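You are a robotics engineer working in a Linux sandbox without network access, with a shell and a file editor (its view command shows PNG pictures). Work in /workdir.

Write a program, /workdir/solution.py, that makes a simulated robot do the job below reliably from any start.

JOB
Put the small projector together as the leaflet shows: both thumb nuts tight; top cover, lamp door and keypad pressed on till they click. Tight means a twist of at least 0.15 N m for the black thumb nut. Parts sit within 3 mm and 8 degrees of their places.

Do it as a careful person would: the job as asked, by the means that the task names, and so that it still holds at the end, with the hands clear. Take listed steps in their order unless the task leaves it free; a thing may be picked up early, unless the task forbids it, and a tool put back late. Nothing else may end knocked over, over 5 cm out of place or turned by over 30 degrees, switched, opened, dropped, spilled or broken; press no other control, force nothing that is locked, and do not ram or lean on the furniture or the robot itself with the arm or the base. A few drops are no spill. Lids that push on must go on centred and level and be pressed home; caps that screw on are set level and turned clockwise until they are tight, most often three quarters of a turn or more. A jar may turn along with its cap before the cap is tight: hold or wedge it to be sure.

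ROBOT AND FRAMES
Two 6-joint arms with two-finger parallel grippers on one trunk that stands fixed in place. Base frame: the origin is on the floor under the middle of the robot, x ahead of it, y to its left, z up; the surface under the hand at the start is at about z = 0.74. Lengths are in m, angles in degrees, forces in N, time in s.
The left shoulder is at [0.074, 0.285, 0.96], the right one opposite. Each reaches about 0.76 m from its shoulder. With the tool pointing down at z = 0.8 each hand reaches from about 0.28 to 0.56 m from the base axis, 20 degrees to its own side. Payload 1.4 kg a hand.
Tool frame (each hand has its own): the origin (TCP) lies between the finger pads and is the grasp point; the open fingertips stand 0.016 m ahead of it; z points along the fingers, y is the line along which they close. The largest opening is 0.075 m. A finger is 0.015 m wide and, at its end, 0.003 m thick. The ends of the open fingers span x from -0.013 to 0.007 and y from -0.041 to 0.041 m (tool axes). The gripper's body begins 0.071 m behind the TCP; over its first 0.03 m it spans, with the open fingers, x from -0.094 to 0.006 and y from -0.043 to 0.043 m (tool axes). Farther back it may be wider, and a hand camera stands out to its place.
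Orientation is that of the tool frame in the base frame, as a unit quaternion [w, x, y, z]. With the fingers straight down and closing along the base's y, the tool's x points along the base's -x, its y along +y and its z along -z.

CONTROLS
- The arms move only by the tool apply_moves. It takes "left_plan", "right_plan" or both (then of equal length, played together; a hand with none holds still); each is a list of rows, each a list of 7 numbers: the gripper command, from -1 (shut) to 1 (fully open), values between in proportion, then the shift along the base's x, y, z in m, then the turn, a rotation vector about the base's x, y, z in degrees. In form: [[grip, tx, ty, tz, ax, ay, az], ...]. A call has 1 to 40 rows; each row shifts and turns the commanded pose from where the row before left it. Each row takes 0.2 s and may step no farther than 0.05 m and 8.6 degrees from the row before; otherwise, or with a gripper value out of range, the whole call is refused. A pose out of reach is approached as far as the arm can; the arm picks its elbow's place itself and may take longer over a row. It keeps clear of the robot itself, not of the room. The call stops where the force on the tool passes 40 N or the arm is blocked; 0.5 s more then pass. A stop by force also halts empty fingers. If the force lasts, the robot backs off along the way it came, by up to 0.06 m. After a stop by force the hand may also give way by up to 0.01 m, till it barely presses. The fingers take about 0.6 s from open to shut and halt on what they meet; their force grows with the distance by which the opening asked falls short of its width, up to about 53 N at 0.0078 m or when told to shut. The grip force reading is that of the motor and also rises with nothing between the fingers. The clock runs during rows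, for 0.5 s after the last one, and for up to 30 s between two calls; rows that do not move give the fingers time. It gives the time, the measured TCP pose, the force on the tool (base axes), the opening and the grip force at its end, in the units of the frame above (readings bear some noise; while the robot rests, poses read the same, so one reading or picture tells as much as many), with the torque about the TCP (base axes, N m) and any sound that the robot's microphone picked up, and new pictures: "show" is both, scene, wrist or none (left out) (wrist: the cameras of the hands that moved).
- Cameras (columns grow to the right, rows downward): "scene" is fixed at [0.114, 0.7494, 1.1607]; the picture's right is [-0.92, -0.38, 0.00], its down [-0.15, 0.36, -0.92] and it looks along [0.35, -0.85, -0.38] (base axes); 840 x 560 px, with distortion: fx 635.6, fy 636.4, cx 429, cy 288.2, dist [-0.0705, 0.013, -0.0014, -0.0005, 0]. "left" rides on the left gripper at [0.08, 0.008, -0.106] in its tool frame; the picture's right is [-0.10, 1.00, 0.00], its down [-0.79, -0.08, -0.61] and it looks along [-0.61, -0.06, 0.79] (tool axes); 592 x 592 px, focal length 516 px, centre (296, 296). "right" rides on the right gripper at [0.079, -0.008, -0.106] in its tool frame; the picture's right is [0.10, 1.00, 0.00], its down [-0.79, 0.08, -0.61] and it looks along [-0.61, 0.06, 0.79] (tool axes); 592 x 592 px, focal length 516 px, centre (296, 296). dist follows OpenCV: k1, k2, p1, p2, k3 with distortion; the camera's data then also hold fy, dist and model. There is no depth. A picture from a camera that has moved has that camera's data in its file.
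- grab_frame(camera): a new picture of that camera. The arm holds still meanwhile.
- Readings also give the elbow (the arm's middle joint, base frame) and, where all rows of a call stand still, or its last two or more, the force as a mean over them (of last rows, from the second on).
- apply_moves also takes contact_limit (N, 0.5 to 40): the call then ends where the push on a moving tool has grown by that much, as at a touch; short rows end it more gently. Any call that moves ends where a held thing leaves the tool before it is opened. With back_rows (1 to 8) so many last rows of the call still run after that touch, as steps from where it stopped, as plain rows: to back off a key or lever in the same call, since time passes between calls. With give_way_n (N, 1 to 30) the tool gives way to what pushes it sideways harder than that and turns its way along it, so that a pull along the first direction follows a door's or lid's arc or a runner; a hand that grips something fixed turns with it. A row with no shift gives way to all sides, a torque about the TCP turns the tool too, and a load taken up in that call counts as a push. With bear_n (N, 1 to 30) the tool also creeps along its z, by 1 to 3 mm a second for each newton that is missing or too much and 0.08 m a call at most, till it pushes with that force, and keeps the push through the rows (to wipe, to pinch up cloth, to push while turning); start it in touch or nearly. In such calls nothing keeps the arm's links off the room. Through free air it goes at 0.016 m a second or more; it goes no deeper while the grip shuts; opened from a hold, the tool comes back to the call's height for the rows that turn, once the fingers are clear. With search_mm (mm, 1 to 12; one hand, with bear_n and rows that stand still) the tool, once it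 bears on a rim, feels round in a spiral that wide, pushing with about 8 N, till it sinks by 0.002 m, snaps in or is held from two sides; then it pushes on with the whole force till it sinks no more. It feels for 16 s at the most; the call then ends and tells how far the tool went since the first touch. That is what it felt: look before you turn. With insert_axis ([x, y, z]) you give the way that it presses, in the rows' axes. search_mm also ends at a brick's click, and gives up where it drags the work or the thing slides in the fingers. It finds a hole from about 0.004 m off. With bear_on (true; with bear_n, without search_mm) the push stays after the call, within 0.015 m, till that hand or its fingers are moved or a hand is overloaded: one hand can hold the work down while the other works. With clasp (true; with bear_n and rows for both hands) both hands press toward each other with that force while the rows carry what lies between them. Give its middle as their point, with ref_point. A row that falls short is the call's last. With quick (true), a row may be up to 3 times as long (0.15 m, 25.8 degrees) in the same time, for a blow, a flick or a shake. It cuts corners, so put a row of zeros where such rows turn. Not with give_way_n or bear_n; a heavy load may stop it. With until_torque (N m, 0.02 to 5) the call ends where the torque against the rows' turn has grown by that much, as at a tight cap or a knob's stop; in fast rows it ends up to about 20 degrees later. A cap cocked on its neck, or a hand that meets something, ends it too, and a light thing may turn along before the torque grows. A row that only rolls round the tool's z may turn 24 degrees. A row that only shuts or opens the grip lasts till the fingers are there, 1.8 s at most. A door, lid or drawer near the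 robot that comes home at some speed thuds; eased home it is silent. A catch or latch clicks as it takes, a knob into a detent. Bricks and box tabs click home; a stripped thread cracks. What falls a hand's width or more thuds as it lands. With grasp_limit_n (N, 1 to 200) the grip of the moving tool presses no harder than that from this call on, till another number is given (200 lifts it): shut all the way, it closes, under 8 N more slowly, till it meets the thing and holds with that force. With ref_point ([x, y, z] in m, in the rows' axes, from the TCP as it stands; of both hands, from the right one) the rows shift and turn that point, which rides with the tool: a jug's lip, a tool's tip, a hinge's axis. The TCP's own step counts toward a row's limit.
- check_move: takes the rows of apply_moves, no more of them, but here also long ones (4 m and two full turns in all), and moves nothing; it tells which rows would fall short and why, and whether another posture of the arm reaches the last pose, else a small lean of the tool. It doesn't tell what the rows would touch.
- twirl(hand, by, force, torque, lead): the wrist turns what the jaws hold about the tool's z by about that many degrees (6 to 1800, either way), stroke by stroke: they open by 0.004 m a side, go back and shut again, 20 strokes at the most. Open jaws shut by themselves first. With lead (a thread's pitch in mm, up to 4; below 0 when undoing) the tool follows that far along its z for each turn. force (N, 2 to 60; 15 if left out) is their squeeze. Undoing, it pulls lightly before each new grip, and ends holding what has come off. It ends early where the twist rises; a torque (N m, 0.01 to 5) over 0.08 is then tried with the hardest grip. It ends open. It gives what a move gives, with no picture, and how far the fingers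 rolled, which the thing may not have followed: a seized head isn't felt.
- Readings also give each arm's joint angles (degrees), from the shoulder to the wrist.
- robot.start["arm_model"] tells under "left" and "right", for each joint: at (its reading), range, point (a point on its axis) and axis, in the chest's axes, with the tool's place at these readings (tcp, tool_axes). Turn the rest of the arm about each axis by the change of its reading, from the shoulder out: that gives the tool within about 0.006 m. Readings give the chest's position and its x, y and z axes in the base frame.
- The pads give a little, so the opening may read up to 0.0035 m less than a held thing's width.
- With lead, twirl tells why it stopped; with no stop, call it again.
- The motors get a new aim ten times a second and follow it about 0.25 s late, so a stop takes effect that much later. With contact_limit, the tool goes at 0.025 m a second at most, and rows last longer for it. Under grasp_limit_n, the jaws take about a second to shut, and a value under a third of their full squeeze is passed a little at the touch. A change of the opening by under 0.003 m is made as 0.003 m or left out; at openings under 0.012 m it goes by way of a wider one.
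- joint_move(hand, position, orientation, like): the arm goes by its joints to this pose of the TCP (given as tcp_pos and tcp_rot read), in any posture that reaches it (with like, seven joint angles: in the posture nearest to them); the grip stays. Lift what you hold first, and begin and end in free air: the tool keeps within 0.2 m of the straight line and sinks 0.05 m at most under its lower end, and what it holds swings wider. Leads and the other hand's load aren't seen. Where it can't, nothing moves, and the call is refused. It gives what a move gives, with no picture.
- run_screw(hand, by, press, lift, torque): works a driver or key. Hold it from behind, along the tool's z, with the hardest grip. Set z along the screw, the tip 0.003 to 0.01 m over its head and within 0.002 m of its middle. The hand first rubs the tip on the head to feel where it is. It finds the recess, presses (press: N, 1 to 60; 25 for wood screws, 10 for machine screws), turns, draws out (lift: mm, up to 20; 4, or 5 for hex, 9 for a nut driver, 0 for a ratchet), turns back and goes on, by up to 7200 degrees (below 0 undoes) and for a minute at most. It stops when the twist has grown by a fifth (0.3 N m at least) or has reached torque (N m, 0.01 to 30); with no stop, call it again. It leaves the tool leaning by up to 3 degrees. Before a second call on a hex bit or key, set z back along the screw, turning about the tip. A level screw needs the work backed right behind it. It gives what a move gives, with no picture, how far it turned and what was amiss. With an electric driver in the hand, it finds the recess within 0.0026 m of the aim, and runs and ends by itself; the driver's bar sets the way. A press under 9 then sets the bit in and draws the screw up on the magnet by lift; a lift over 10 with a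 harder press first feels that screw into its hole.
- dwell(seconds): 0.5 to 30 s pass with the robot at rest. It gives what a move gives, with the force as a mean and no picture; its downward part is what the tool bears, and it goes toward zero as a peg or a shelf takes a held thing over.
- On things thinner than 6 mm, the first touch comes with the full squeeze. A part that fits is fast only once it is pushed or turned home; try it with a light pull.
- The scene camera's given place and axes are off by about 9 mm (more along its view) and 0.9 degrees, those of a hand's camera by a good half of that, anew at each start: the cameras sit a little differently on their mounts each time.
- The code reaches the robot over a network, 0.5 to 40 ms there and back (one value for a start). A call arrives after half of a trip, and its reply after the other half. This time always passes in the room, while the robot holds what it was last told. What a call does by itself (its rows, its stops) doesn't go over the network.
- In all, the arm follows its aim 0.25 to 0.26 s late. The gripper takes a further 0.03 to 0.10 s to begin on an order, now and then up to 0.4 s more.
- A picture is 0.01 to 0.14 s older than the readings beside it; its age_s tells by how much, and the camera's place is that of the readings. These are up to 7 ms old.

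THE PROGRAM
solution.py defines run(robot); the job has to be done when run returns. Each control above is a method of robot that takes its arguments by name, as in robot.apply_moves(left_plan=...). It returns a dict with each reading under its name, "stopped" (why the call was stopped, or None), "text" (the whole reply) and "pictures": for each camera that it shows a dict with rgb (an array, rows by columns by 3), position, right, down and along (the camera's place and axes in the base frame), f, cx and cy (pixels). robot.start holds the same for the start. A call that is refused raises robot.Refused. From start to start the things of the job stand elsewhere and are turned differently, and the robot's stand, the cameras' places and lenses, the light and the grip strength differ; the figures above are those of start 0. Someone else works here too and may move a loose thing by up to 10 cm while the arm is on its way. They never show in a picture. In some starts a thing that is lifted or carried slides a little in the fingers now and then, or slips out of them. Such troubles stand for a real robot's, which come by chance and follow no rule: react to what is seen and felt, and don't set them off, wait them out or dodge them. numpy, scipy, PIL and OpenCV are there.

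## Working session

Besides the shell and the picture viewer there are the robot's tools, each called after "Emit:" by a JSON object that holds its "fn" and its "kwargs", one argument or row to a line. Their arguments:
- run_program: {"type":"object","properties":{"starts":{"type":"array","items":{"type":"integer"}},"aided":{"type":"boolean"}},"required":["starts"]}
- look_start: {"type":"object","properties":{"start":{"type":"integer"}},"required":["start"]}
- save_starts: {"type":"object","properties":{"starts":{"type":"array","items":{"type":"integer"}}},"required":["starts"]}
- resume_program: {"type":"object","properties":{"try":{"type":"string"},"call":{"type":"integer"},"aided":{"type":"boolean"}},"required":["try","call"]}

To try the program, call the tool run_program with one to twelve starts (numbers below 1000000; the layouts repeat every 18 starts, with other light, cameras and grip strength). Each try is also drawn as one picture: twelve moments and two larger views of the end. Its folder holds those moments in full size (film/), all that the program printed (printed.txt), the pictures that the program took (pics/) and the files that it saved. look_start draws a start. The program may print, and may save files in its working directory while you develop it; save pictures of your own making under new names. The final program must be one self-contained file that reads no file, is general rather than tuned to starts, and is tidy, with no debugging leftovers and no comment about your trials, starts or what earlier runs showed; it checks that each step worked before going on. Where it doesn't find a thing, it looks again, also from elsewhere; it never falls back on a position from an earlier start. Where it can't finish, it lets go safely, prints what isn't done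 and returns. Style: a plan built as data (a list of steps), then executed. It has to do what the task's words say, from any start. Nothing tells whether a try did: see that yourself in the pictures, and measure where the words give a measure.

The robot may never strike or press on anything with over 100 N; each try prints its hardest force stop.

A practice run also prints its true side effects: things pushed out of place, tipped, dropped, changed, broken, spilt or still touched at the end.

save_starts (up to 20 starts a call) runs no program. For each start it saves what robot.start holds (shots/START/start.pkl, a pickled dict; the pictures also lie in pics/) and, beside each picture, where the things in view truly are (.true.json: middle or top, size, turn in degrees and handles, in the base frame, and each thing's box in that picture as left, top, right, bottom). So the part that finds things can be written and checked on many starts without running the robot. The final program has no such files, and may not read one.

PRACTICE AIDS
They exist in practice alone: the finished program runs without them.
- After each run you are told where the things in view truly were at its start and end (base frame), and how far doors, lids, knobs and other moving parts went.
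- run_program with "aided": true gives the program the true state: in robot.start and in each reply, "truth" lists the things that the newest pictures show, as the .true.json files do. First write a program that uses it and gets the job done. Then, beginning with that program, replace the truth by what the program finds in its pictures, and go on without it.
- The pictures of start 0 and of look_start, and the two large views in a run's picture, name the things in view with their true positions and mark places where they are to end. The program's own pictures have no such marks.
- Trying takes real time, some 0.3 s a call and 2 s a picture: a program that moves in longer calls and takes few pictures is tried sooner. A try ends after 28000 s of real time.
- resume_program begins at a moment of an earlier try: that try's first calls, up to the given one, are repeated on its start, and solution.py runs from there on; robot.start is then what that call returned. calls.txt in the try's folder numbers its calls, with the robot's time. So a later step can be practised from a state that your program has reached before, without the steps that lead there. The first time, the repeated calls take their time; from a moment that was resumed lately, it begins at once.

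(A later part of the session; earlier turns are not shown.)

Emit:
{"fn": "run_program", "kwargs": {
  "starts": [0],
  "aided": true
}}

```text
start 0: the program crashed; ended at 219 s after 152 calls; force stops 1, the hardest at 40 N; side effects: mini blower is still touched; mini ballast is still touched; picture: runs/010_start0/film.png
truly, at the start (base frame, m): projector bottom case middle [0.421, -0.072, 0.764], turned -96.0 degrees; optical unit middle [0.386, -0.263, 0.761], turned 63.0 degrees; colour wheel cassette middle [0.275, -0.355, 0.771], turned 0.0 degrees; lamp cartridge middle [0.458, -0.535, 0.764], turned 36.0 degrees; exhaust fan middle [0.565, -0.481, 0.765], turned -16.0 degrees; lamp blower middle [0.558, -0.351, 0.748], turned 33.0 degrees; ballast card middle [0.303, -0.2, 0.758], turned -75.0 degrees; mains board middle [0.432, -0.411, 0.752], turned 102.0 degrees; small loudspeaker middle [0.499, -0.239, 0.755], turned 51.0 degrees; pleated filter middle [0.275, -0.271, 0.769], turned 0.0 degrees; video board middle [0.316, 0.122, 0.748], turned -92.0 degrees; board spacer middle [0.57, -0.13, 0.752], turned -97.0 degrees; board spacer middle [0.307, -0.001, 0.752], turned -175.0 degrees; black thumb nut middle [0.539, -0.036, 0.749], turned -8.0 degrees; black thumb nut middle [0.29, 0.217, 0.749], turned -119.0 degrees; projector top cover middle [0.451, 0.198, 0.761], turned 81.0 degrees
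truly, at the end (base frame, m): projector bottom case middle [0.349, -0.399, 0.783], turned -162.0 degrees; optical unit middle [0.386, -0.263, 0.761], turned 63.0 degrees; colour wheel cassette middle [0.348, -0.37, 0.789], turned 108.0 degrees; lamp cartridge middle [0.381, -0.352, 0.792], turned 18.0 degrees; exhaust fan middle [0.423, -0.343, 0.795], turned -72.0 degrees; lamp blower middle [0.421, -0.405, 0.779], turned -72.0 degrees; ballast card middle [0.426, -0.441, 0.789], turned 18.0 degrees; small loudspeaker middle [0.499, -0.239, 0.755], turned 51.0 degrees; pleated filter middle [0.275, -0.271, 0.769], turned 0.0 degrees; video board middle [0.316, 0.122, 0.748], turned -92.0 degrees; board spacer middle [0.57, -0.13, 0.752], turned -97.0 degrees; board spacer middle [0.307, -0.001, 0.752], turned -175.0 degrees; black thumb nut middle [0.539, -0.036, 0.749], turned -8.0 degrees; black thumb nut middle [0.29, 0.217, 0.749], turned -119.0 degrees; projector top cover middle [0.451, 0.198, 0.761], turned 81.0 degrees; lamp door middle [0.276, 0.296, 0.749], turned 92.0 degrees
0.  ]))] case [421. -73.] -96
blower cost 2.0 tilt 32 w 0.046 t 168.6
    see pre blower 0.86/525 s2 [ 0.71 -0.87 -1.21 -0.09 -0.01  0.35]
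      settle [-2.71  0.49 -2.48  0.23  0.02  0.14]
      settle [-0.31 -0.71  1.02 -0.21 -0.19 -0.28]
    at grip [-0.33 -0.59  0.74 -0.21 -0.19 -0.28]
    closed 0.0455 15.6 {}
    see lifted blower 0.86/410 s0 [-0.13 -0.12  0.46 -0.22 -0.21 -0.14]
    see high case 0.86/744 s1 [-0.07 -1.1   0.58 -0.16 -0.01  0.03] | blower 0.73/415 s49 [-0.54  0.07 -2.02  0.15 -0.71 -0.19] REJ
      settle [-1.23 -0.65 -1.76 -0.28  0.02 -0.09]
      settle [-0.43 -0.15  0.44 -0.33 -0.2   0.02]
    see low case 0.70/221 s4 [ 0.17 -1.6  -0.03 -0.08 -0.06  0.03] | blower 0.44/225 s27 [-0.5   0.15 -1.52  0.18  0.13  0.12] REJ
      settle [-0.08  0.    1.27 -0.11 -0.05 -0.  ]
    see low2 case 0.70/168 s0 [ 0.07 -0.06  0.06 -0.01  0.01  0.02] | blower 0.30/244 s21 [-0.49  0.09 -1.3   0.15  0.38  0.05] REJ
    before [ 0.33  0.45  1.22 -0.03 -0.01  0.15]
    down None [-1.16 -0.37 -2.66 -0.13  0.11  0.13] [-1.7, -0.6, 3.3] {}
    search None [-0.61 -3.93  2.02  0.66  2.6   1.78] [-1.0, -3.1, 10.6] {'the right tool went since the first touch': [0.0019, 0.0001, -0.0032]}
    see in case 0.49/157 s16 [-0.74  2.77 -2.11  0.14  0.15 -0.22] REJ | blower 0.46/82 s6 [-0.29  0.03 -0.8  -0.17  1.22  0.01] REJ
    seat [-2.76  0.72 -1.54  2.7  -0.49 -1.81]
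    see after case 0.49/142 s6 [-0.25  2.84 -0.88  0.05  0.05 -0.19] REJ | blower 0.56/86 s3 [ 0.48  0.23  0.06  0.2   2.51 -0.06]
    seat [-2.88  0.87 -1.45  0.21 -0.58 -1.82]
    TRUE [('blower', array([ 0.28,  0.38,  5.  ,  0.  ,  0.  , 89.  ]))] case [421. -72.] -95
mains cost 0.2 tilt 0 w 0.026 t 214.1
    see pre mains 0.02/900 s2 [-2.35 -1.55  0.11 -0.02  0.03  0.44] REJ
Traceback (most recent call last):
  File "solution.py", line 1125, in run
    a.grip=g.opening(0.006); a.settle(raised(t.T@g.G,top+0.004),1.5,3); a.go(t.T@g.G); print('    at grip',a.miss(t.T@g.G))
                             ~~~~~~~~^^^^^^^^^^^^^^^^^^^^^^^^^^^^^^^^^
  File "solution.py", line 917, in settle
    raise Trouble(why)
<run_path>.Trouble: stopped in row 2 (right hand): the force on the tool passed its limit at 40 N (the readings are from after the stop); the commanded pose is now the measured one
```

```bash
cd /workdir && ls && wc -l src/*.py dev/*.py && cat runs/010_start0/printed.txt | head -150
```

```text
case_fit.pkl
case_fit2.pkl
crop.py
d0
d1
dev
err.pkl
kin0.py
layouts.txt
mk.sh
mont.py
pics
runs
shots
shots0.pkl
shots1.pkl
shots6.pkl
shots8.pkl
solution.py
src
start0
t.py
v
  138 src/a_geom.py
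   99 src/b_solids.py
  149 src/c_parts.py
  218 src/d_fit.py
  202 src/e_map.py
  135 src/f_arm.py
  122 src/g_plan.py
   20 dev/aid.py
    3 dev/all.py
   41 dev/base.py
   12 dev/cr.py
   11 dev/e1.py
   47 dev/e2.py
   34 dev/e3.py
   23 dev/e4.py
   35 dev/e5.py
   41 dev/e6.py
   59 dev/e7.py
   17 dev/err1.py
   30 dev/err2.py
   31 dev/mcase.py
   34 dev/mcase2.py
   32 dev/mfinger.py
   86 dev/mparts.py
   16 dev/mv0.py
   38 dev/mv1.py
   14 dev/t_mount.py
   57 dev/vis.py
 1744 total
    see cal case 0.95/900 s3 [ 4.43 10.14 -2.97  2.42 -2.23 -0.41]
    see cal case 0.91/900 s2 [-4.09  7.6   0.09  0.77  0.15 -0.16] | cover 0.81/48 s7 [ 1.62 -3.46 -1.21 -0.2   0.04 -0.29]
    see cal holder 0.98/73 s1 [ 0.53 -3.84  2.07 -0.18 -0.04 -0.27] | lamp 1.00/136 s5 [ 0.66 -3.26 -4.78  0.14  0.32 -0.19] | mains 0.71/577 s0 [ 0.24 -0.36 -0.23 -0.07 -0.09  0.23] | blower 1.00/283 s0 [ 0.11  0.07 -0.53 -0.03  0.06  0.22] | fan 1.00/173 s0 [ 0.79 -0.26 -0.1  -0.03 -0.   -0.13]
    see cal holder 0.65/412 s2 [-2.15 -0.99 -0.14  0.02  0.02 -0.14] | lamp 0.95/605 s5 [-0.72 -1.36 -2.46  0.17  0.13 -0.06] | mains 0.90/760 s1 [-0.31  0.12  0.32 -0.   -0.04  0.1 ] | blower 0.97/432 s1 [ 0.36 -0.18 -0.19  0.    0.03  0.11] | fan 1.00/150 s2 [-0.19 -0.34 -0.08 -0.11 -0.03 -0.14]
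wheel cost 1.0 tilt -12 w 0.044 t 20.9
    see pre holder 0.89/645 s4 [-1.68  3.63  1.69  0.19 -0.03  0.03] | wheel 0.70/429 s4 [ 0.03  0.42 -0.5  -0.37  0.01 -0.15]
      settle [-0.8  -0.6  -0.55  0.42 -0.02  0.11]
    at grip [-0.52  0.22 -0.18  0.5   0.06  0.12]
    closed 0.0437 15.9 {}
    see lifted wheel 0.85/348 s11 [ 0.09 -3.07 -3.84 -0.58 -0.06 -0.23]
    see high case 0.92/900 s4 [-2.96 -1.17 -0.05 -0.03  0.28  0.  ] | wheel 0.75/344 s0 [-0.05  0.07 -0.29 -0.08  0.06  0.05]
      settle [-2.02 -1.86 -2.32 -0.15  0.34 -0.05]
      settle [ 1.58  0.64  1.58  0.15 -0.31  0.09]
      settle [-0.22 -0.76  0.08 -0.17  0.03  0.13]
    see low case 0.92/807 s7 [ 1.19 -1.84 -0.77 -0.13  0.15 -0.12] | wheel 0.65/343 s0 [ 0.04  0.02 -0.18 -0.08 -0.05 -0.03]
      settle [-0.69 -0.68 -0.84 -0.03  0.32  0.13]
      settle [ 0.41 -0.78  0.36  0.11 -0.01  0.16]
      settle [ 1.21  0.72  1.56  0.19 -0.12 -0.16]
      settle [-1.59 -0.58 -2.54 -0.29  0.09  0.06]
      settle [-0.29  0.42  1.06  0.21  0.21 -0.02]
      settle [-0.09  0.22  0.56 -0.14 -0.1  -0.09]
    see low2 case 0.92/804 s1 [-0.21 -0.01  0.22  0.01  0.1  -0.08] | wheel 0.66/348 s0 [-0.    0.03 -0.04  0.01  0.02  0.01]
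    before [-0.67  0.74  0.51 -0.23  0.09 -0.21]
    down None [-0.29 -1.05 -0.39 -0.45 -0.16  0.03] [0.3, 0.4, 0.6] {}
    see in case 0.91/730 s1 [ 0.4   0.24 -0.38 -0.01  0.04  0.  ] | wheel 0.48/310 s0 [ 0.11  0.01 -0.02  0.01  0.    0.02] REJ
    seat [-0.63  0.38  0.88  0.04  0.43  0.06]
    see after case 0.87/784 s2 [-0.34 -0.58  0.74 -0.01  0.04 -0.06] | wheel 0.61/365 s2 [-0.17 -0.24 -1.62  0.18 -0.27 -0.61]
    seat [-0.37  0.24 -0.7   0.27  0.63 -0.54]
    TRUE [('wheel', array([ -0.01,  -1.  ,   5.  ,   0.  ,   0.  , 180.  ]))] case [421. -73.] -96
optics no option
fan cost 0.9 tilt 18 w 0.015 t 57.6
    see pre fan 0.99/284 s1 [ 1.64 -1.12  0.02 -0.12 -0.05  0.39]
      settle [-2.08 -2.17 -2.23  0.05 -0.09  0.04]
      settle [-0.18 -0.87  0.97  0.13  0.27 -0.06]
    at grip [ 0.18  0.42 -1.24  0.12  0.38  0.05]
    closed 0.0144 15.6 {}
    see lifted fan 1.00/154 s0 [-0.01  0.04  0.36 -0.15 -0.03 -0.21]
    see high case 0.95/900 s1 [ 1.56 -0.51  0.64 -0.12 -0.07  0.01] | fan 0.99/139 s0 [ 0.04  0.01 -0.01 -0.03 -0.04  0.06]
      settle [-0.26 -1.72  0.47 -0.19 -0.36 -0.14]
      settle [-0.86 -0.62 -1.53  0.24  0.3   0.3 ]
      settle [ 0.74 -0.72  0.47 -0.24  0.12 -0.37]
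    see low case 0.89/843 s2 [ 0.41  1.16  0.44  0.02 -0.08  0.08] | fan 0.67/145 s0 [ 0.03 -0.01 -0.01 -0.02 -0.11 -0.  ]
      settle [-0.38 -0.23 -1.87 -0.24  0.17  0.05]
      settle [-0.98  0.67  0.13  0.05  0.03  0.33]
      settle [ 0.32  1.47  2.63  0.25 -0.21 -0.23]
      settle [ 0.72  0.67  1.43  0.07 -0.32  0.09]
      settle [-0.78 -1.43 -2.57 -0.    0.38  0.09]
      settle [ 1.02 -0.73  0.73 -0.35 -0.05 -0.09]
    see low2 case 0.89/847 s2 [-0.55 -0.2  -0.47 -0.01  0.07  0.04] | fan 0.45/143 s0 [ 0.07 -0.   -0.02 -0.03 -0.24 -0.02] REJ
    before [ 1.02 -0.85  0.19 -0.3   0.02 -0.04]
    down None [-0.53 -0.46  1.46 -0.14 -0.1  -0.01] [-5.4, -3.4, 1.0] {}
    see in case 0.83/824 s1 [-0.14  0.72 -0.08 -0.   -0.02  0.16] | fan 0.62/98 s0 [ 0.03 -0.    0.01  0.12 -0.06 -0.08]
    seat [ 0.29  0.68 -1.14 -0.08  0.24 -0.14]
    see after case 0.83/900 s7 [ 1.36 -0.99  0.88 -0.03 -0.13 -0.12] | fan 0.41/145 s5 [ 0.87  0.38  2.78 -0.75  1.3  -0.31] REJ
    seat [ 0.29  0.68 -1.14 -0.08  0.24 -0.14]
    TRUE [('fan', array([-0.2 , -1.39,  5.  ,  0.  ,  0.  ,  0.  ]))] case [421. -73.] -96
lamp cost 0.2 tilt 10 w 0.008 t 99.2
    see pre lamp 0.97/506 s1 [ 0.03 -1.36 -0.92 -0.02 -0.03  0.07]
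      settle [-2.38 -0.47 -1.16  0.12  0.11  0.13]
      settle [-1.58 -1.37 -0.26 -0.12 -0.16 -0.13]
      settle [ 1.62 -0.37  2.54 -0.   -0.22 -0.22]
    at grip [-1.05  1.78 -4.23  0.18  0.48  0.16]
    closed 0.0074 42.7 {}
    see lifted lamp 0.93/399 s1 [ 0.72 -1.27  0.5  -0.62 -0.04 -0.29]
    see high case 0.93/760 s0 [ 0.43  0.2   0.26  0.   -0.06  0.  ] | lamp 0.86/320 s0 [-0.02 -0.    0.04 -0.02 -0.01 -0.  ]
      settle [-1.62 -0.36 -0.48  0.06  0.03  0.08]
      settle [ 0.68  0.74  3.22  0.05 -0.2   0.07]
      settle [ 0.68 -0.16  0.02  0.18 -0.2  -0.03]
    see low case 0.85/720 s1 [ 0.09 -0.63 -0.12 -0.06 -0.   -0.04] | lamp 0.64/394 s0 [-0.01 -0.01 -0.03 -0.04  0.01  0.01]
      settle [ 0.31 -0.47 -0.53 -0.19 -0.07 -0.  ]
      settle [-0.79 -1.27 -3.23 -0.07  0.15  0.02]
      settle [ 1.01  0.73  1.67  0.03 -0.19  0.02]
      settle [-0.19 -0.17 -0.13  0.07  0.15 -0.2 ]
    see low2 case 0.84/723 s1 [ 0.55  0.03  0.11  0.03 -0.02 -0.03] | lamp 0.63/377 s0 [-0.01  0.   -0.02 -0.01  0.03 -0.02]
    before [ 0.67  0.1  -0.21  0.13  0.05 -0.2 ]
    down None [-0.82  0.09 -0.84 -0.    0.21 -0.23] [1.0, 0.1, -0.1] {}
    see in case 0.83/713 s1 [ 0.09 -0.24 -0.48  0.03  0.03 -0.11] | lamp 0.63/369 s0 [-0.04 -0.01  0.01 -0.05  0.01 -0.03]
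    seat [ 0.13  0.64  1.4   0.29 -0.07  0.25]
    see after case 0.83/900 s1 [-0.05  0.42  0.48  0.03 -0.03  0.06] | lamp 0.65/388 s3 [-0.44  0.1  -2.24 -0.44 -0.09 -0.15]
    seat [ 0.08  0.18 -0.8   0.42 -0.49  0.1 ]
    TRUE [('lamp', array([  -0.59,   -1.06,    5.  ,   -0.  ,   -0.  , -179.  ]))] case [421. -73.] -96
ballast cost 1.1 tilt 18 w 0.012 t 131.5
    see pre holder 0.91/509 s5 [-1.89  1.56 -2.23  0.16  0.1  -0.11] | ballast 0.80/433 s2 [-0.28  2.45 -0.34 -0.05 -0.01 -0.28]
      settle [-0.83 -1.52  0.77 -0.15  0.02 -0.16]
      settle [-1.43  0.48 -0.63 -0.16  0.06  0.16]
      settle [-0.03  0.38 -1.13 -0.09  0.15  0.15]
    at grip [ 0.12  0.64 -1.23 -0.09  0.15  0.15]
    closed 0.0115 17.7 {}
    see lifted ballast 0.83/357 s6 [ 1.17 -1.83 -2.23  1.44 -1.06  0.29]
    see high case 0.92/761 s2 [-0.25  1.75  0.77  0.12  0.01  0.15] | ballast 0.74/348 s1 [-0.06  0.76 -0.62  0.46  0.19  0.08]
      settle [-1.06 -0.88 -1.32  0.23 -0.1   0.16]
      settle [ 2.04 -0.78  2.58  0.16 -0.42 -0.32]
      settle [-1.16  1.82  2.08  0.06  0.08  0.11]
    see low case 0.86/824 s5 [ 1.2  -1.48  0.3   0.06 -0.06 -0.05] | ballast 0.62/345 s0 [ 0.01  0.15 -0.09  0.2  -0.04  0.05]
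      settle [ 0.15  0.12 -2.13  0.12  0.08  0.24]
      settle [-1.55 -1.38 -2.43 -0.35  0.31  0.02]
      settle [ 0.65  1.32  0.77  0.03 -0.28  0.  ]
      settle [-0.15 -0.38  0.67  0.24  0.53  0.  ]
      settle [-0.85 -1.08 -2.53 -0.1   0.2   0.09]
      settle [ 0.75  1.32  0.47 -0.05 -0.33 -0.17]
    see low2 case 0.87/755 s1 [-0.14 -0.53 -0.1   0.    0.01 -0.02] | ballast 0.65/340 s0 [ 0.03  0.11 -0.08  0.13 -0.05  0.02]
    before [ 0.38  1.24  0.24 -0.22  0.02 -0.16]
    down None [ 0.8  -2.4   1.18 -0.35 -0.22 -0.51] [-6.3, -3.2, 1.2] {}
    see in case 0.86/745 s1 [-0.47  0.73 -0.29 -0.02 -0.02  0.21] | ballast 0.64/318 s0 [ 0.09  0.08 -0.14  0.15 -0.17 -0.04]
    seat [-1.    0.28 -0.86  0.1   0.53  0.22]
    see after case 0.86/795 s2 [ 0.37  0.02  0.77  0.07 -0.04 -0.07] | ballast 0.71/400 s1 [ 0.5  -0.18 -0.3  -0.24 -0.59 -0.2 ]
    seat [-0.89  0.79 -1.17  0.7   0.34  0.03]
    TRUE [('ballast', array([  -0.81,   -1.02,    5.  ,   -0.  ,   -0.  , -180.  ]))] case [421. -73.] -96
blower cost 2.0 tilt 32 w 0.046 t 168.6
    see pre blower 0.86/525 s2 [ 0.71 -0.87 -1.21 -0.09 -0.01  0.35]
      settle [-2.71  0.49 -2.48  0.23  0.02  0.14]
      settle [-0.31 -0.71  1.02 -0.21 -0.19 -0.28]
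    at grip [-0.33 -0.59  0.74 -0.21 -0.19 -0.28]
    closed 0.0455 15.6 {}
    see lifted blower 0.86/410 s0 [-0.13 -0.12  0.46 -0.22 -0.21 -0.14]
    see high case 0.86/744 s1 [-0.07 -1.1   0.58 -0.16 -0.01  0.03] | blower 0.73/415 s49 [-0.54  0.07 -2.02  0.15 -0.71 -0.19] REJ
      settle [-1.23 -0.65 -1.76 -0.28  0.02 -0.09]
      settle [-0.43 -0.15  0.44 -0.33 -0.2   0.02]
    see low case 0.70/221 s4 [ 0.17 -1.6  -0.03 -0.08 -0.06  0.03] | blower 0.44/225 s27 [-0.5   0.15 -1.52  0.18  0.13  0.12] REJ
      settle [-0.08  0.    1.27 -0.11 -0.05 -0.  ]
    see low2 case 0.70/168 s0 [ 0.07 -0.06  0.06 -0.01  0.01  0.02] | blower 0.30/244 s21 [-0.49  0.09 -1.3   0.15  0.38  0.05] REJ
    before [ 0.33  0.45  1.22 -0.03 -0.01  0.15]
    down None [-1.16 -0.37 -2.66 -0.13  0.11  0.13] [-1.7, -0.6, 3.3] {}
    search None [-0.61 -3.93  2.02  0.66  2.6   1.78] [-1.0, -3.1, 10.6] {'the right tool went since the first touch': [0.0019, 0.0001, -0.0032]}
    see in case 0.49/157 s16 [-0.74  2.77 -2.11  0.14  0.15 -0.22] REJ | blower 0.46/82 s6 [-0.29  0.03 -0.8  -0.17  1.22  0.01] REJ
    seat [-2.76  0.72 -1.54  2.7  -0.49 -1.81]
    see after case 0.49/142 s6 [-0.25  2.84 -0.88  0.05  0.05 -0.19] REJ | blower 0.56/86 s3 [ 0.48  0.23  0.06  0.2   2.51 -0.06]
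    seat [-2.88  0.87 -1.45  0.21 -0.58 -1.82]
    TRUE [('blower', array([ 0.28,  0.38,  5.  ,  0.  ,  0.  , 89.  ]))] case [421. -72.] -95
mains cost 0.2 tilt 0 w 0.026 t 214.1
    see pre mains 0.02/900 s2 [-2.35 -1.55  0.11 -0.02  0.03  0.44] REJ
Traceback (most recent call last):
  File "solution.py", line 1125, in run
    a.grip=g.opening(0.006); a.settle(raised(t.T@g.G,top+0.004),1.5,3); a.go(t.T@g.G); print('    at grip',a.miss(t.T@g.G))
                             ~~~~~~~~^^^^^^^^^^^^^^^^^^^^^^^^^^^^^^^^^
  File "solution.py", line 917, in settle
    raise Trouble(why)
<run_path>.Trouble: stopped in row 2 (right hand): the force on the tool passed its limit at 40 N (the readings are from after the stop); the commanded pose is now the measured one
```

```bash
cd /workdir && cat src/a_geom.py src/b_solids.py src/c_parts.py
```

```text
import numpy as np
import cv2
from scipy.spatial.transform import Rotation


# ---------------------------------------------------------------- geometry

def turn(vector):
    """Rotation matrix of a rotation vector in degrees."""
    return cv2.Rodrigues(np.radians(np.asarray(vector, float)))[0]


def turn_of(matrix):
    """Rotation vector in degrees of a rotation matrix or a pose."""
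    return Rotation.from_matrix(matrix[:3, :3]).as_rotvec(degrees=True)


def rx(a):
    c, s = np.cos(np.radians(a)), np.sin(np.radians(a))
    return np.array([[1, 0, 0], [0, c, -s], [0, s, c]])


def ry(a):
    c, s = np.cos(np.radians(a)), np.sin(np.radians(a))
    return np.array([[c, 0, s], [0, 1, 0], [-s, 0, c]])


def rz(a):
    c, s = np.cos(np.radians(a)), np.sin(np.radians(a))
    return np.array([[c, -s, 0], [s, c, 0], [0, 0, 1]])


def pose(p=(0, 0, 0), R=np.eye(3)):
    T = np.eye(4)
    T[:3, :3], T[:3, 3] = R, p
    return T


def flat(x, y, z, yaw=0.0):
    return pose((x, y, z), rz(yaw))


def inv(T):
    return pose(-T[:3, :3].T @ T[:3, 3], T[:3, :3].T)


def carry(T, points):
    return np.asarray(points, float) @ T[:3, :3].T + T[:3, 3]


def shifted(T, by):
    return pose(T[:3, 3] + by, T[:3, :3])


def raised(T, by):
    return shifted(T, (0, 0, by))


def yaw_of(T):
    return np.degrees(np.arctan2(T[1, 0] - T[0, 1], T[0, 0] + T[1, 1]))


def lean_of(T):
    return np.degrees(np.arccos(np.clip(T[2, 2], -1, 1)))


def wrap(angle, period=360.0):
    return (angle + period / 2) % period - period / 2


def length(v):
    return float(np.linalg.norm(v))


def gap_between(A, B):
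    """Distance and angle between two poses."""
    return length(A[:3, 3] - B[:3, 3]), length(turn_of(A[:3, :3] @ B[:3, :3].T))


def blend(A, B, t):
    R = turn(t * turn_of(B[:3, :3] @ A[:3, :3].T)) @ A[:3, :3]
    return pose(A[:3, 3] + t * (B[:3, 3] - A[:3, 3]), R)


# -------------------------------------------------------------- kinematics

SIDES = {"left": 1, "right": -1}
UPPER_ARM, FOREARM, FOREARM_RISE = 0.264, 0.245, 0.06
SHOULDER_OUT, WRIST_LINK, HAND_LENGTH, HAND_OFFSET = 0.02, 0.074, 0.1663, 0.044
JOINT_LOW = np.array([-148.0, -88, 2, -88, 2, -118])
JOINT_HIGH = np.array([173.0, 118, 175, 88, 178, 118])
TOOL_IN_WRIST = np.array([[0.0, 0, 1], [0, 1, 0], [-1, 0, 0]])
DOWN = np.diag([-1.0, 1, -1])


def shoulder(side):
    return np.array([0.06, 0.3 * side, 0.96])


def posture_of(side, T):
    """A tool pose as heading, wrist radius, wrist height, pitch, swing and roll."""
    w = T[:3, 3] - HAND_LENGTH * T[:3, 2] - HAND_OFFSET * T[:3, 0] - shoulder(side)
    heading = np.degrees(np.arctan2(w[1], w[0]))
    R = rz(-heading) @ T[:3, :3]
    pitch = np.degrees(np.arctan2(-R[2, 2], R[0, 2]))
    swing = np.degrees(np.arcsin(np.clip(R[1, 2], -1, 1)))
    M = (ry(pitch) @ rz(swing)).T @ R
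    radius = np.hypot(w[0], w[1]) - SHOULDER_OUT - WRIST_LINK * np.cos(np.radians(pitch))
    height = w[2] + WRIST_LINK * np.sin(np.radians(pitch))
    return np.array([heading, radius, height, pitch, swing, np.degrees(np.arctan2(M[2, 1], M[1, 1]))])


def pose_of(side, posture):
    heading, radius, height, pitch, swing, roll = posture
    R = rz(heading)
    p = shoulder(side) + R @ (radius + SHOULDER_OUT, 0, height)
    R = R @ ry(pitch)
    p = p + R[:, 0] * WRIST_LINK
    R = R @ rz(swing) @ rx(roll)
    return pose(p + R @ (HAND_LENGTH, 0, -HAND_OFFSET), R @ TOOL_IN_WRIST)


def joints_of(side, T):
    """Joint angles for a tool pose, with the arm straight where it is out of reach."""
    heading, radius, height, pitch, swing, roll = posture_of(side, T)
    fore = np.hypot(FOREARM, FOREARM_RISE)
    cosine = np.clip((radius ** 2 + height ** 2 - UPPER_ARM ** 2 - fore ** 2) / (2 * UPPER_ARM * fore), -1, 1)
    bend = np.arccos(cosine)
    lift = np.degrees(np.arctan2(radius, height) - np.arctan2(fore * np.sin(bend), UPPER_ARM + fore * cosine))
    elbow = np.degrees(bend + np.arctan2(FOREARM_RISE, FOREARM))
    return np.array([-side * heading, lift, elbow, pitch - lift - elbow + 90, 90 + side * swing, -side * roll])


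def tool_of(side, q):
    wrist = ry(q[1]) @ (0, 0, UPPER_ARM) + ry(q[1] + q[2] - 90) @ (FOREARM, 0, FOREARM_RISE)
    return pose_of(side, (-side * q[0], wrist[0], wrist[2], q[1] + q[2] + q[3] - 90,
                          side * (q[4] - 90), -side * q[5]))


# ------------------------------------------------------------ solid models

class Solid:
    """A convex body between two rings of corners; given in mm, kept in m."""

    def __init__(self, first, second, colour, bevel=0.0, trust=1.0):
        first, second = np.asarray(first, float), np.asarray(second, float)
        n = len(first)
        self.corners = np.vstack([first, second]) / 1000
        sides = np.cross(np.roll(second, -1, 0) - first, np.roll(first, -1, 0) - second)
        ends = [np.cross(ring, np.roll(ring, -1, 0)).sum(0) for ring in (first, second)]
        normals = np.vstack([sides, ends])
        middles = np.vstack([(first + np.roll(second, -1, 0)) / 2, first.mean(0), second.mean(0)])
        normals *= np.sign(np.sum(normals * (middles - self.corners.mean(0) * 1000), 1))[:, None]
        self.normals = normals / np.linalg.norm(normals, axis=1)[:, None]
        self.offsets = (self.corners @ self.normals.T).max(0)
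        self.colour, self.bevel, self.trust = colour, bevel / 1000, trust
        after = [(i + 1) % n for i in range(n)]
        self.edges = [(i + n * k, after[i] + n * k, i, n + k, False) for k in (0, 1) for i in range(n)]
        self.edges += [(after[i], after[i] + n, i, after[i], n > 8) for i in range(n)]


def span_of(value):
    return sorted(value) if np.ndim(value) else (-value, value)


def prism(outline, span, colour, axis=2, bevel=0.0, trust=1.0):
    return Solid(*(np.insert(np.asarray(outline, float), axis, end, 1) for end in span_of(span)), colour, bevel, trust)


def rectangle(x, y, z):
    (x0, x1), (y0, y1) = span_of(x), span_of(y)
    return [(x0, y0, z), (x1, y0, z), (x1, y1, z), (x0, y1, z)]


def box(x, y, z, colour, bevel=0.0, trust=1.0):
    return Solid(*(rectangle(x, y, end) for end in span_of(z)), colour, bevel, trust)


def rod(centre, radius, span, colour, axis=2, bevel=0.0, trust=1.0, n=20):
    angles = np.arange(n) * 2 * np.pi / n
    radius = radius * 2 / (1 + np.cos(np.pi / n))
    return prism(np.c_[np.cos(angles), np.sin(angles)] * radius + centre, span, colour, axis, bevel, trust)


class Shape:
    """A thing made of solids, with points along its edges."""

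    def __init__(self, solids, spacing=1.2):
        self.solids = solids
        corners = np.vstack([s.corners for s in solids])
        self.low, self.high = corners.min(0), corners.max(0)
        self.corners = corners
        self.starts = np.cumsum([0] + [len(s.corners) for s in solids])[:-1]
        self.first_face = np.cumsum([0] + [len(s.normals) for s in solids])
        self.normals = np.vstack([s.normals for s in solids])
        self.colours = np.vstack([np.tile(s.colour, (len(s.normals), 1)) for s in solids]).astype(float)
        self.owner = np.repeat(np.arange(len(solids)), np.diff(self.first_face))
        rows = []
        for index, s in enumerate(solids):
            for a, b, f, g, smooth in s.edges if s.trust else ():
                along = s.corners[b] - s.corners[a]
                size = length(along) * 1000
                if size < 0.3:
                    continue
                n = max(1, int(size / spacing))
                for t in (np.arange(n) + 0.5) / n:
                    rows.append([*(s.corners[a] + t * along), *(along / length(along)), *s.normals[f],
                                 *s.normals[g], smooth, s.bevel, s.trust, index])
        self.edge_points = np.array(rows).reshape(-1, 16)

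    def cast(self, T, rays, depth):
        """Faces that rays (x/z, y/z) of a camera meet nearer than depth, which is updated."""
        faces = np.full(len(rays), -1)
        seen = carry(T, self.corners)
        if seen[:, 2].max() < 0.01:
            return faces
        spots = seen[:, :2] / np.maximum(seen[:, 2:], 1e-3)
        low, high = np.minimum.reduceat(spots, self.starts), np.maximum.reduceat(spots, self.starts)
        near = np.flatnonzero(np.all((rays >= low.min(0)) & (rays <= high.max(0)), 1))
        if not len(near):
            return faces
        u, v = rays[near].T
        ways, eye = np.c_[u, v, np.ones(len(u))] @ T[:3, :3], inv(T)[:3, 3]
        for index, s in enumerate(self.solids):
            (u0, v0), (u1, v1) = low[index], high[index]
            k = np.flatnonzero((u >= u0) & (u <= u1) & (v >= v0) & (v <= v1))
            if not len(k):
                continue
            slope = s.normals @ ways[k].T + 1e-12
            t = (s.offsets - s.normals @ eye)[:, None] / slope
            entry = np.where(slope < 0, t, -np.inf)
            face, enter = entry.argmax(0), entry.max(0)
            hit = (enter < np.where(slope > 0, t, np.inf).min(0)) & (enter > 0) & (enter < depth[near[k]])
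            depth[near[k[hit]]] = enter[hit]
            faces[near[k[hit]]] = self.first_face[index] + face[hit]
        return faces



# ---------------------------------------------- the parts and the gripper (mm)

BOTH = (1, -1)
BLACK, CASE_GREY, WHITE, FINGER_GREY = (36, 38, 41), (172, 175, 182), (208, 214, 222), (62, 63, 68)
FLOOR, RIM, STUD_TOP, BOARD_LEVEL, COVER_HEIGHT = 3.0, 18.8, 43.0, 32.0, 42.0
STUDS = [(-31, 36), (72, 36)]

# bay: middle, half size of the label, its colour, half size of the part, height of the brackets
BAYS = {
    "wheel": ((-8, -28), (5.5, 16), (55, 58, 60), (4, 22), 12),
    "optics": ((35, -28), (22, 8), (112, 114, 118), (28, 23), 5),
    "fan": ((-88, -30), (8, 19), (50, 52, 54), (7.5, 25), 12),
    "lamp": ((-46, -34), (17, 8), (215, 115, 70), (23, 23), 5),
    "ballast": ((-60, 63), (22, 4), (135, 55, 55), (28, 2.5), 12),
    "blower": ((-66, 28), (17, 8), (70, 92, 158), (23, 23), 5),
    "mains": ((20, 36), (34, 8), (165, 137, 75), (40, 25), 5),
    "filter": ((88, -28), (6.5, 19), (215, 218, 214), (5, 25), 12),
    "speaker": ((90, 36), (7.5, 12), (95, 77, 62), (6, 18), 12),
}


def brackets(middle, half, span, colour, trust):
    """Four corner brackets round a part; those of a slim part join into two clips."""
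    (x, y), a, b = middle, half[0] + 0.45, half[1] + 0.45
    leg_x, leg_y = (a, 4) if a < 10 else (4, b) if b < 10 else (7, 7)
    solids = []
    for s in BOTH:
        for t in BOTH:
            solids += [box((x + s * a, x + s * (a + 2.9)), (y + t * (b - leg_y), y + t * (b + 2.9)), span, colour, 0.6, trust),
                       box((x + s * (a - leg_x), x + s * (a + 2.9)), (y + t * b, y + t * (b + 2.9)), span, colour, 0.6, trust)]
    return solids


def case_solids():
    wall = (FLOOR, RIM)
    solids = [box(105, 75, (0, FLOOR), CASE_GREY, 0.5), box(105, (72, 75), wall, CASE_GREY, 0.5)]
    solids += [box(x, (-75, -72), wall, CASE_GREY, 0.5) for x in ((-105, 14), (56, 105))]
    solids += [box((s * 102, s * 105), 75, wall, CASE_GREY, 0.5) for s in BOTH]
    solids += [box((s * 95, s * 102), (t * 65, t * 72), (FLOOR, 24.5), CASE_GREY, 0.8) for s in BOTH for t in BOTH]
    for (x, y), (a, b), colour, half, height in BAYS.values():
        solids.append(box((x - a, x + a), (y - b, y + b), (FLOOR, FLOOR + 0.1), colour))
        solids += brackets((x, y), half, (FLOOR, FLOOR + height), CASE_GREY, 0.7)
    for stud in STUDS:
        solids += [rod(stud, 4.2, (FLOOR, 8), CASE_GREY, trust=0.5),
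                   rod(stud, 2.4, (FLOOR, STUD_TOP), (200, 202, 205), trust=0.3, n=10)]
    return solids


def cover_solids():
    top = (COVER_HEIGHT - 3, COVER_HEIGHT)
    strips = [(105, (-75, -58.3)), ((-105, -72), (-58.3, -10.3)), ((-20, 105), (-58.3, -10.3)), (105, (-10.3, 22)),
              ((-105, 8.3), (22, 47.8)), ((52.2, 105), (22, 47.8)), (105, (47.8, 75))]
    walls = [(105, (72, 75)), ((-105, 14), (-75, -72)), ((56, 105), (-75, -72)), ((-105, -102), 75), ((102, 105), 75)]
    return ([box(x, y, top, WHITE) for x, y in strips] + [box(x, y, (0, top[0]), WHITE, 0.3) for x, y in walls]
            + [box((14, 56), (-75, -72), (24, top[0]), WHITE, 0.3)])


def holder_solids():
    solids = [box(38, 105, (0, 5.3), (168, 172, 175), 0.5)]
    for slot, half in enumerate([(25, 7.5), (18, 6), (22, 4), (28, 2.5), (25, 5)]):
        solids += brackets((0, 42 * (slot - 2)), half, (5, 15), (168, 172, 175), 0.3)
    return solids


def optics_solids():
    solids = [box(28, 23, (0, 34), (116, 122, 130), 0.6), box(20, (-2.7, 21.3), (34, 43), (110, 116, 121), trust=0.2)]
    solids += [rod((0, 19), radius, span, colour, 1, bevel) for radius, span, colour, bevel in (
        (13, (-23, -35), BLACK, 0), (15, (-35, -44.5), (50, 54, 58), 0), (16.4, (-44.5, -60.4), (54, 58, 63), 1))]
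    return solids + [rod((s * 22, -16), 2.8, (34, 35), (165, 170, 175), trust=0.2, n=10) for s in BOTH]


def mains_solids():
    solids = [box(40, 25, (0, 2), (135, 115, 72), 0.2), box(13.7, 5.3, (2, 22.5), (48, 50, 48), 0.3),
              box(10.8, 13, (2, 21.3), (165, 148, 62), 1.8, 0.5)]
    for s in BOTH:
        solids += [rod((s * 27, s * 11), 6.7, (2, 20), (58, 66, 100), bevel=0.5),
                   rod((s * 27, s * 11), 5.7, (19, 20.1), (155, 166, 175), trust=0.5),
                   box((s * 19, s * 35), (-s * 7, -s * 17), (2, 16.8), (120, 124, 126), trust=0.3)]
    return solids


def video_solids():
    solids = [box(60, 22, (0, 1.6), (60, 112, 78), 0.1), box(12, 11.7, (1.6, 16), (24, 27, 27))]
    for s in BOTH:
        solids += [box((s * 18.5, s * 31.5), (s * 3.5, s * 16.5), (1.6, 4), (40, 43, 43)),
                   box((s * 18, s * 36), (-s * 12, -s * 18), (1.6, 7), (185, 190, 172), 0.4, 0.3),
                   rod((s * 51.5, 0), 2.8, (1, 1.65), (50, 72, 90), trust=0.3)]
    return solids


def keypad_solids():
    solids = [box(24, 15, (5.3, 12), (42, 45, 50), 0.8), box(21.5, 12.4, (0, 5.3), (16, 20, 26)),
              rod((0, 0), 5, (11, 12.7), (55, 95, 175))]
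    return solids + [box((s * 11, s * 21), (t * 3, t * 11), (11, 12.7), (130, 136, 146), 0.2) for s in BOTH for t in BOTH]


class Kind:
    """A kind of thing: its title, its model, and how many turns about z leave it looking the same."""

    def __init__(self, title, solids, symmetry):
        self.title, self.shape, self.symmetry = title, Shape(solids, 0.8 if len(solids) < 12 else 1.2), symmetry
        self.size = self.shape.high - self.shape.low
        self.middle = (self.shape.high + self.shape.low) / 2


ROUND = 24
KINDS = {
    "case": Kind("bottom case", case_solids(), 1),
    "cover": Kind("top cover", cover_solids(), 1),
    "holder": Kind("module holder", holder_solids(), 1),
    "wheel": Kind("colour wheel", [box(22, 4, (0, 46), BLACK, 0.4), rod((0, 24.5), 17.3, 4.2, (135, 125, 140), 1, trust=0.5),
                                   rod((0, 24.5), 6, 4.4, (195, 198, 195), 1, trust=0.5)], 2),
    "optics": Kind("optical unit", optics_solids(), 1),
    "fan": Kind("exhaust fan", [box(25, 7.5, (0, 50), (30, 33, 37), 0.4),
                                rod((0, 25), 8, (0, -7.6), (165, 175, 180), 1, trust=0.1)], 1),
    "lamp": Kind("lamp", [box(23, 23, (0, 35), BLACK, 0.4), box(4, 17, (35, 48), (145, 76, 46), 1),
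                          rod((0, 18.6), 14.4, 23.3, (103, 150, 200), 0), box(15, 23.3, (9, 29), (108, 116, 120), trust=0)], 2),
    "ballast": Kind("ballast card", [box(28, 2.5, (0, 36), (128, 60, 60), 0.4), box(4.2, 6, (9, 32), (145, 150, 162), 0.5, 0.5)]
                    + [box((s * 6.5, s * 20), 6.1, (8.4, 28), (150, 125, 58), 0.6) for s in BOTH], 2),
    "blower": Kind("blower", [box(23, 23, (0, 15.8), (57, 79, 128), 0.5), rod((0, 0), 19, (15, 16), (64, 69, 75)),
                              rod((0, 0), 9.1, (15, 17), (180, 188, 195))], 4),
    "mains": Kind("mains board", mains_solids(), 2),
    "filter": Kind("filter", [box(25, 5, (0, 42), WHITE, 0.4), box(20.7, 5.1, (4, 37.8), (140, 143, 135))], 2),
    "speaker": Kind("loudspeaker", [box(18, 6, (0, 30), (84, 73, 70), 0.5), rod((0, 15.5), 12.1, 6.2, BLACK, 1)], 2),
    "spacer": Kind("spacer", [rod((0, 0), 6, (0, 24), (210, 218, 222)), rod((0, 0), 2.85, (23, 24.05), (113, 115, 115))], ROUND),
    "video": Kind("video board", video_solids(), 2),
    "nut": Kind("thumb nut", [rod((0, 0), 11.4, (8.4, 18), (36, 39, 43)), rod((0, 0), 7.4, (0, 8.4), (12, 15, 19)),
                              rod((0, 0), 2.6, (17, 18.05), (7, 7, 8))], ROUND),
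    "keypad": Kind("keypad", keypad_solids(), 2),
    "door": Kind("lamp door", [box(28, 26.2, (6, 8), (158, 163, 174), 0.3), box(15, 3.4, (8, 18), (158, 163, 174), 0.8),
                               box(25.5, 23.5, (0, 6), (70, 76, 86), trust=0.3)], 2),
}

# z, x from, x to, and the y of a finger's inner and outer side beyond half the opening
FINGER_SECTIONS = [(16, -5, 7, 0, 2.5), (0, -18.7, 7.4, 0.5, 5.3), (-12.5, -29.4, 7.7, 0.9, 7.4),
                   (-30, -44, 8.1, 2, 14.1), (-45.6, -64, 8.5, 3, 20.1), (-64.4, -97, 9, 4.2, 26)]


def gripper_shape(opening, margin=0.0):
    """The fingers and their rail in the tool's frame; with a margin they only serve to hide things."""
    half = opening * 500
    solids = [box((-100, 17), 70, (-75, -58), FINGER_GREY, trust=0)]
    for s in BOTH:
        rings = [rectangle((x0 - margin, x1 + margin), (s * (half + y0 - margin), s * (half + y1 + margin)), z + margin)
                 for z, x0, x1, y0, y1 in FINGER_SECTIONS]
        solids += [Solid(rings[k], rings[k + 1], FINGER_GREY, trust=float(k < 3 and not margin)) for k in range(5)]
    return Shape(solids, 0.6)
```

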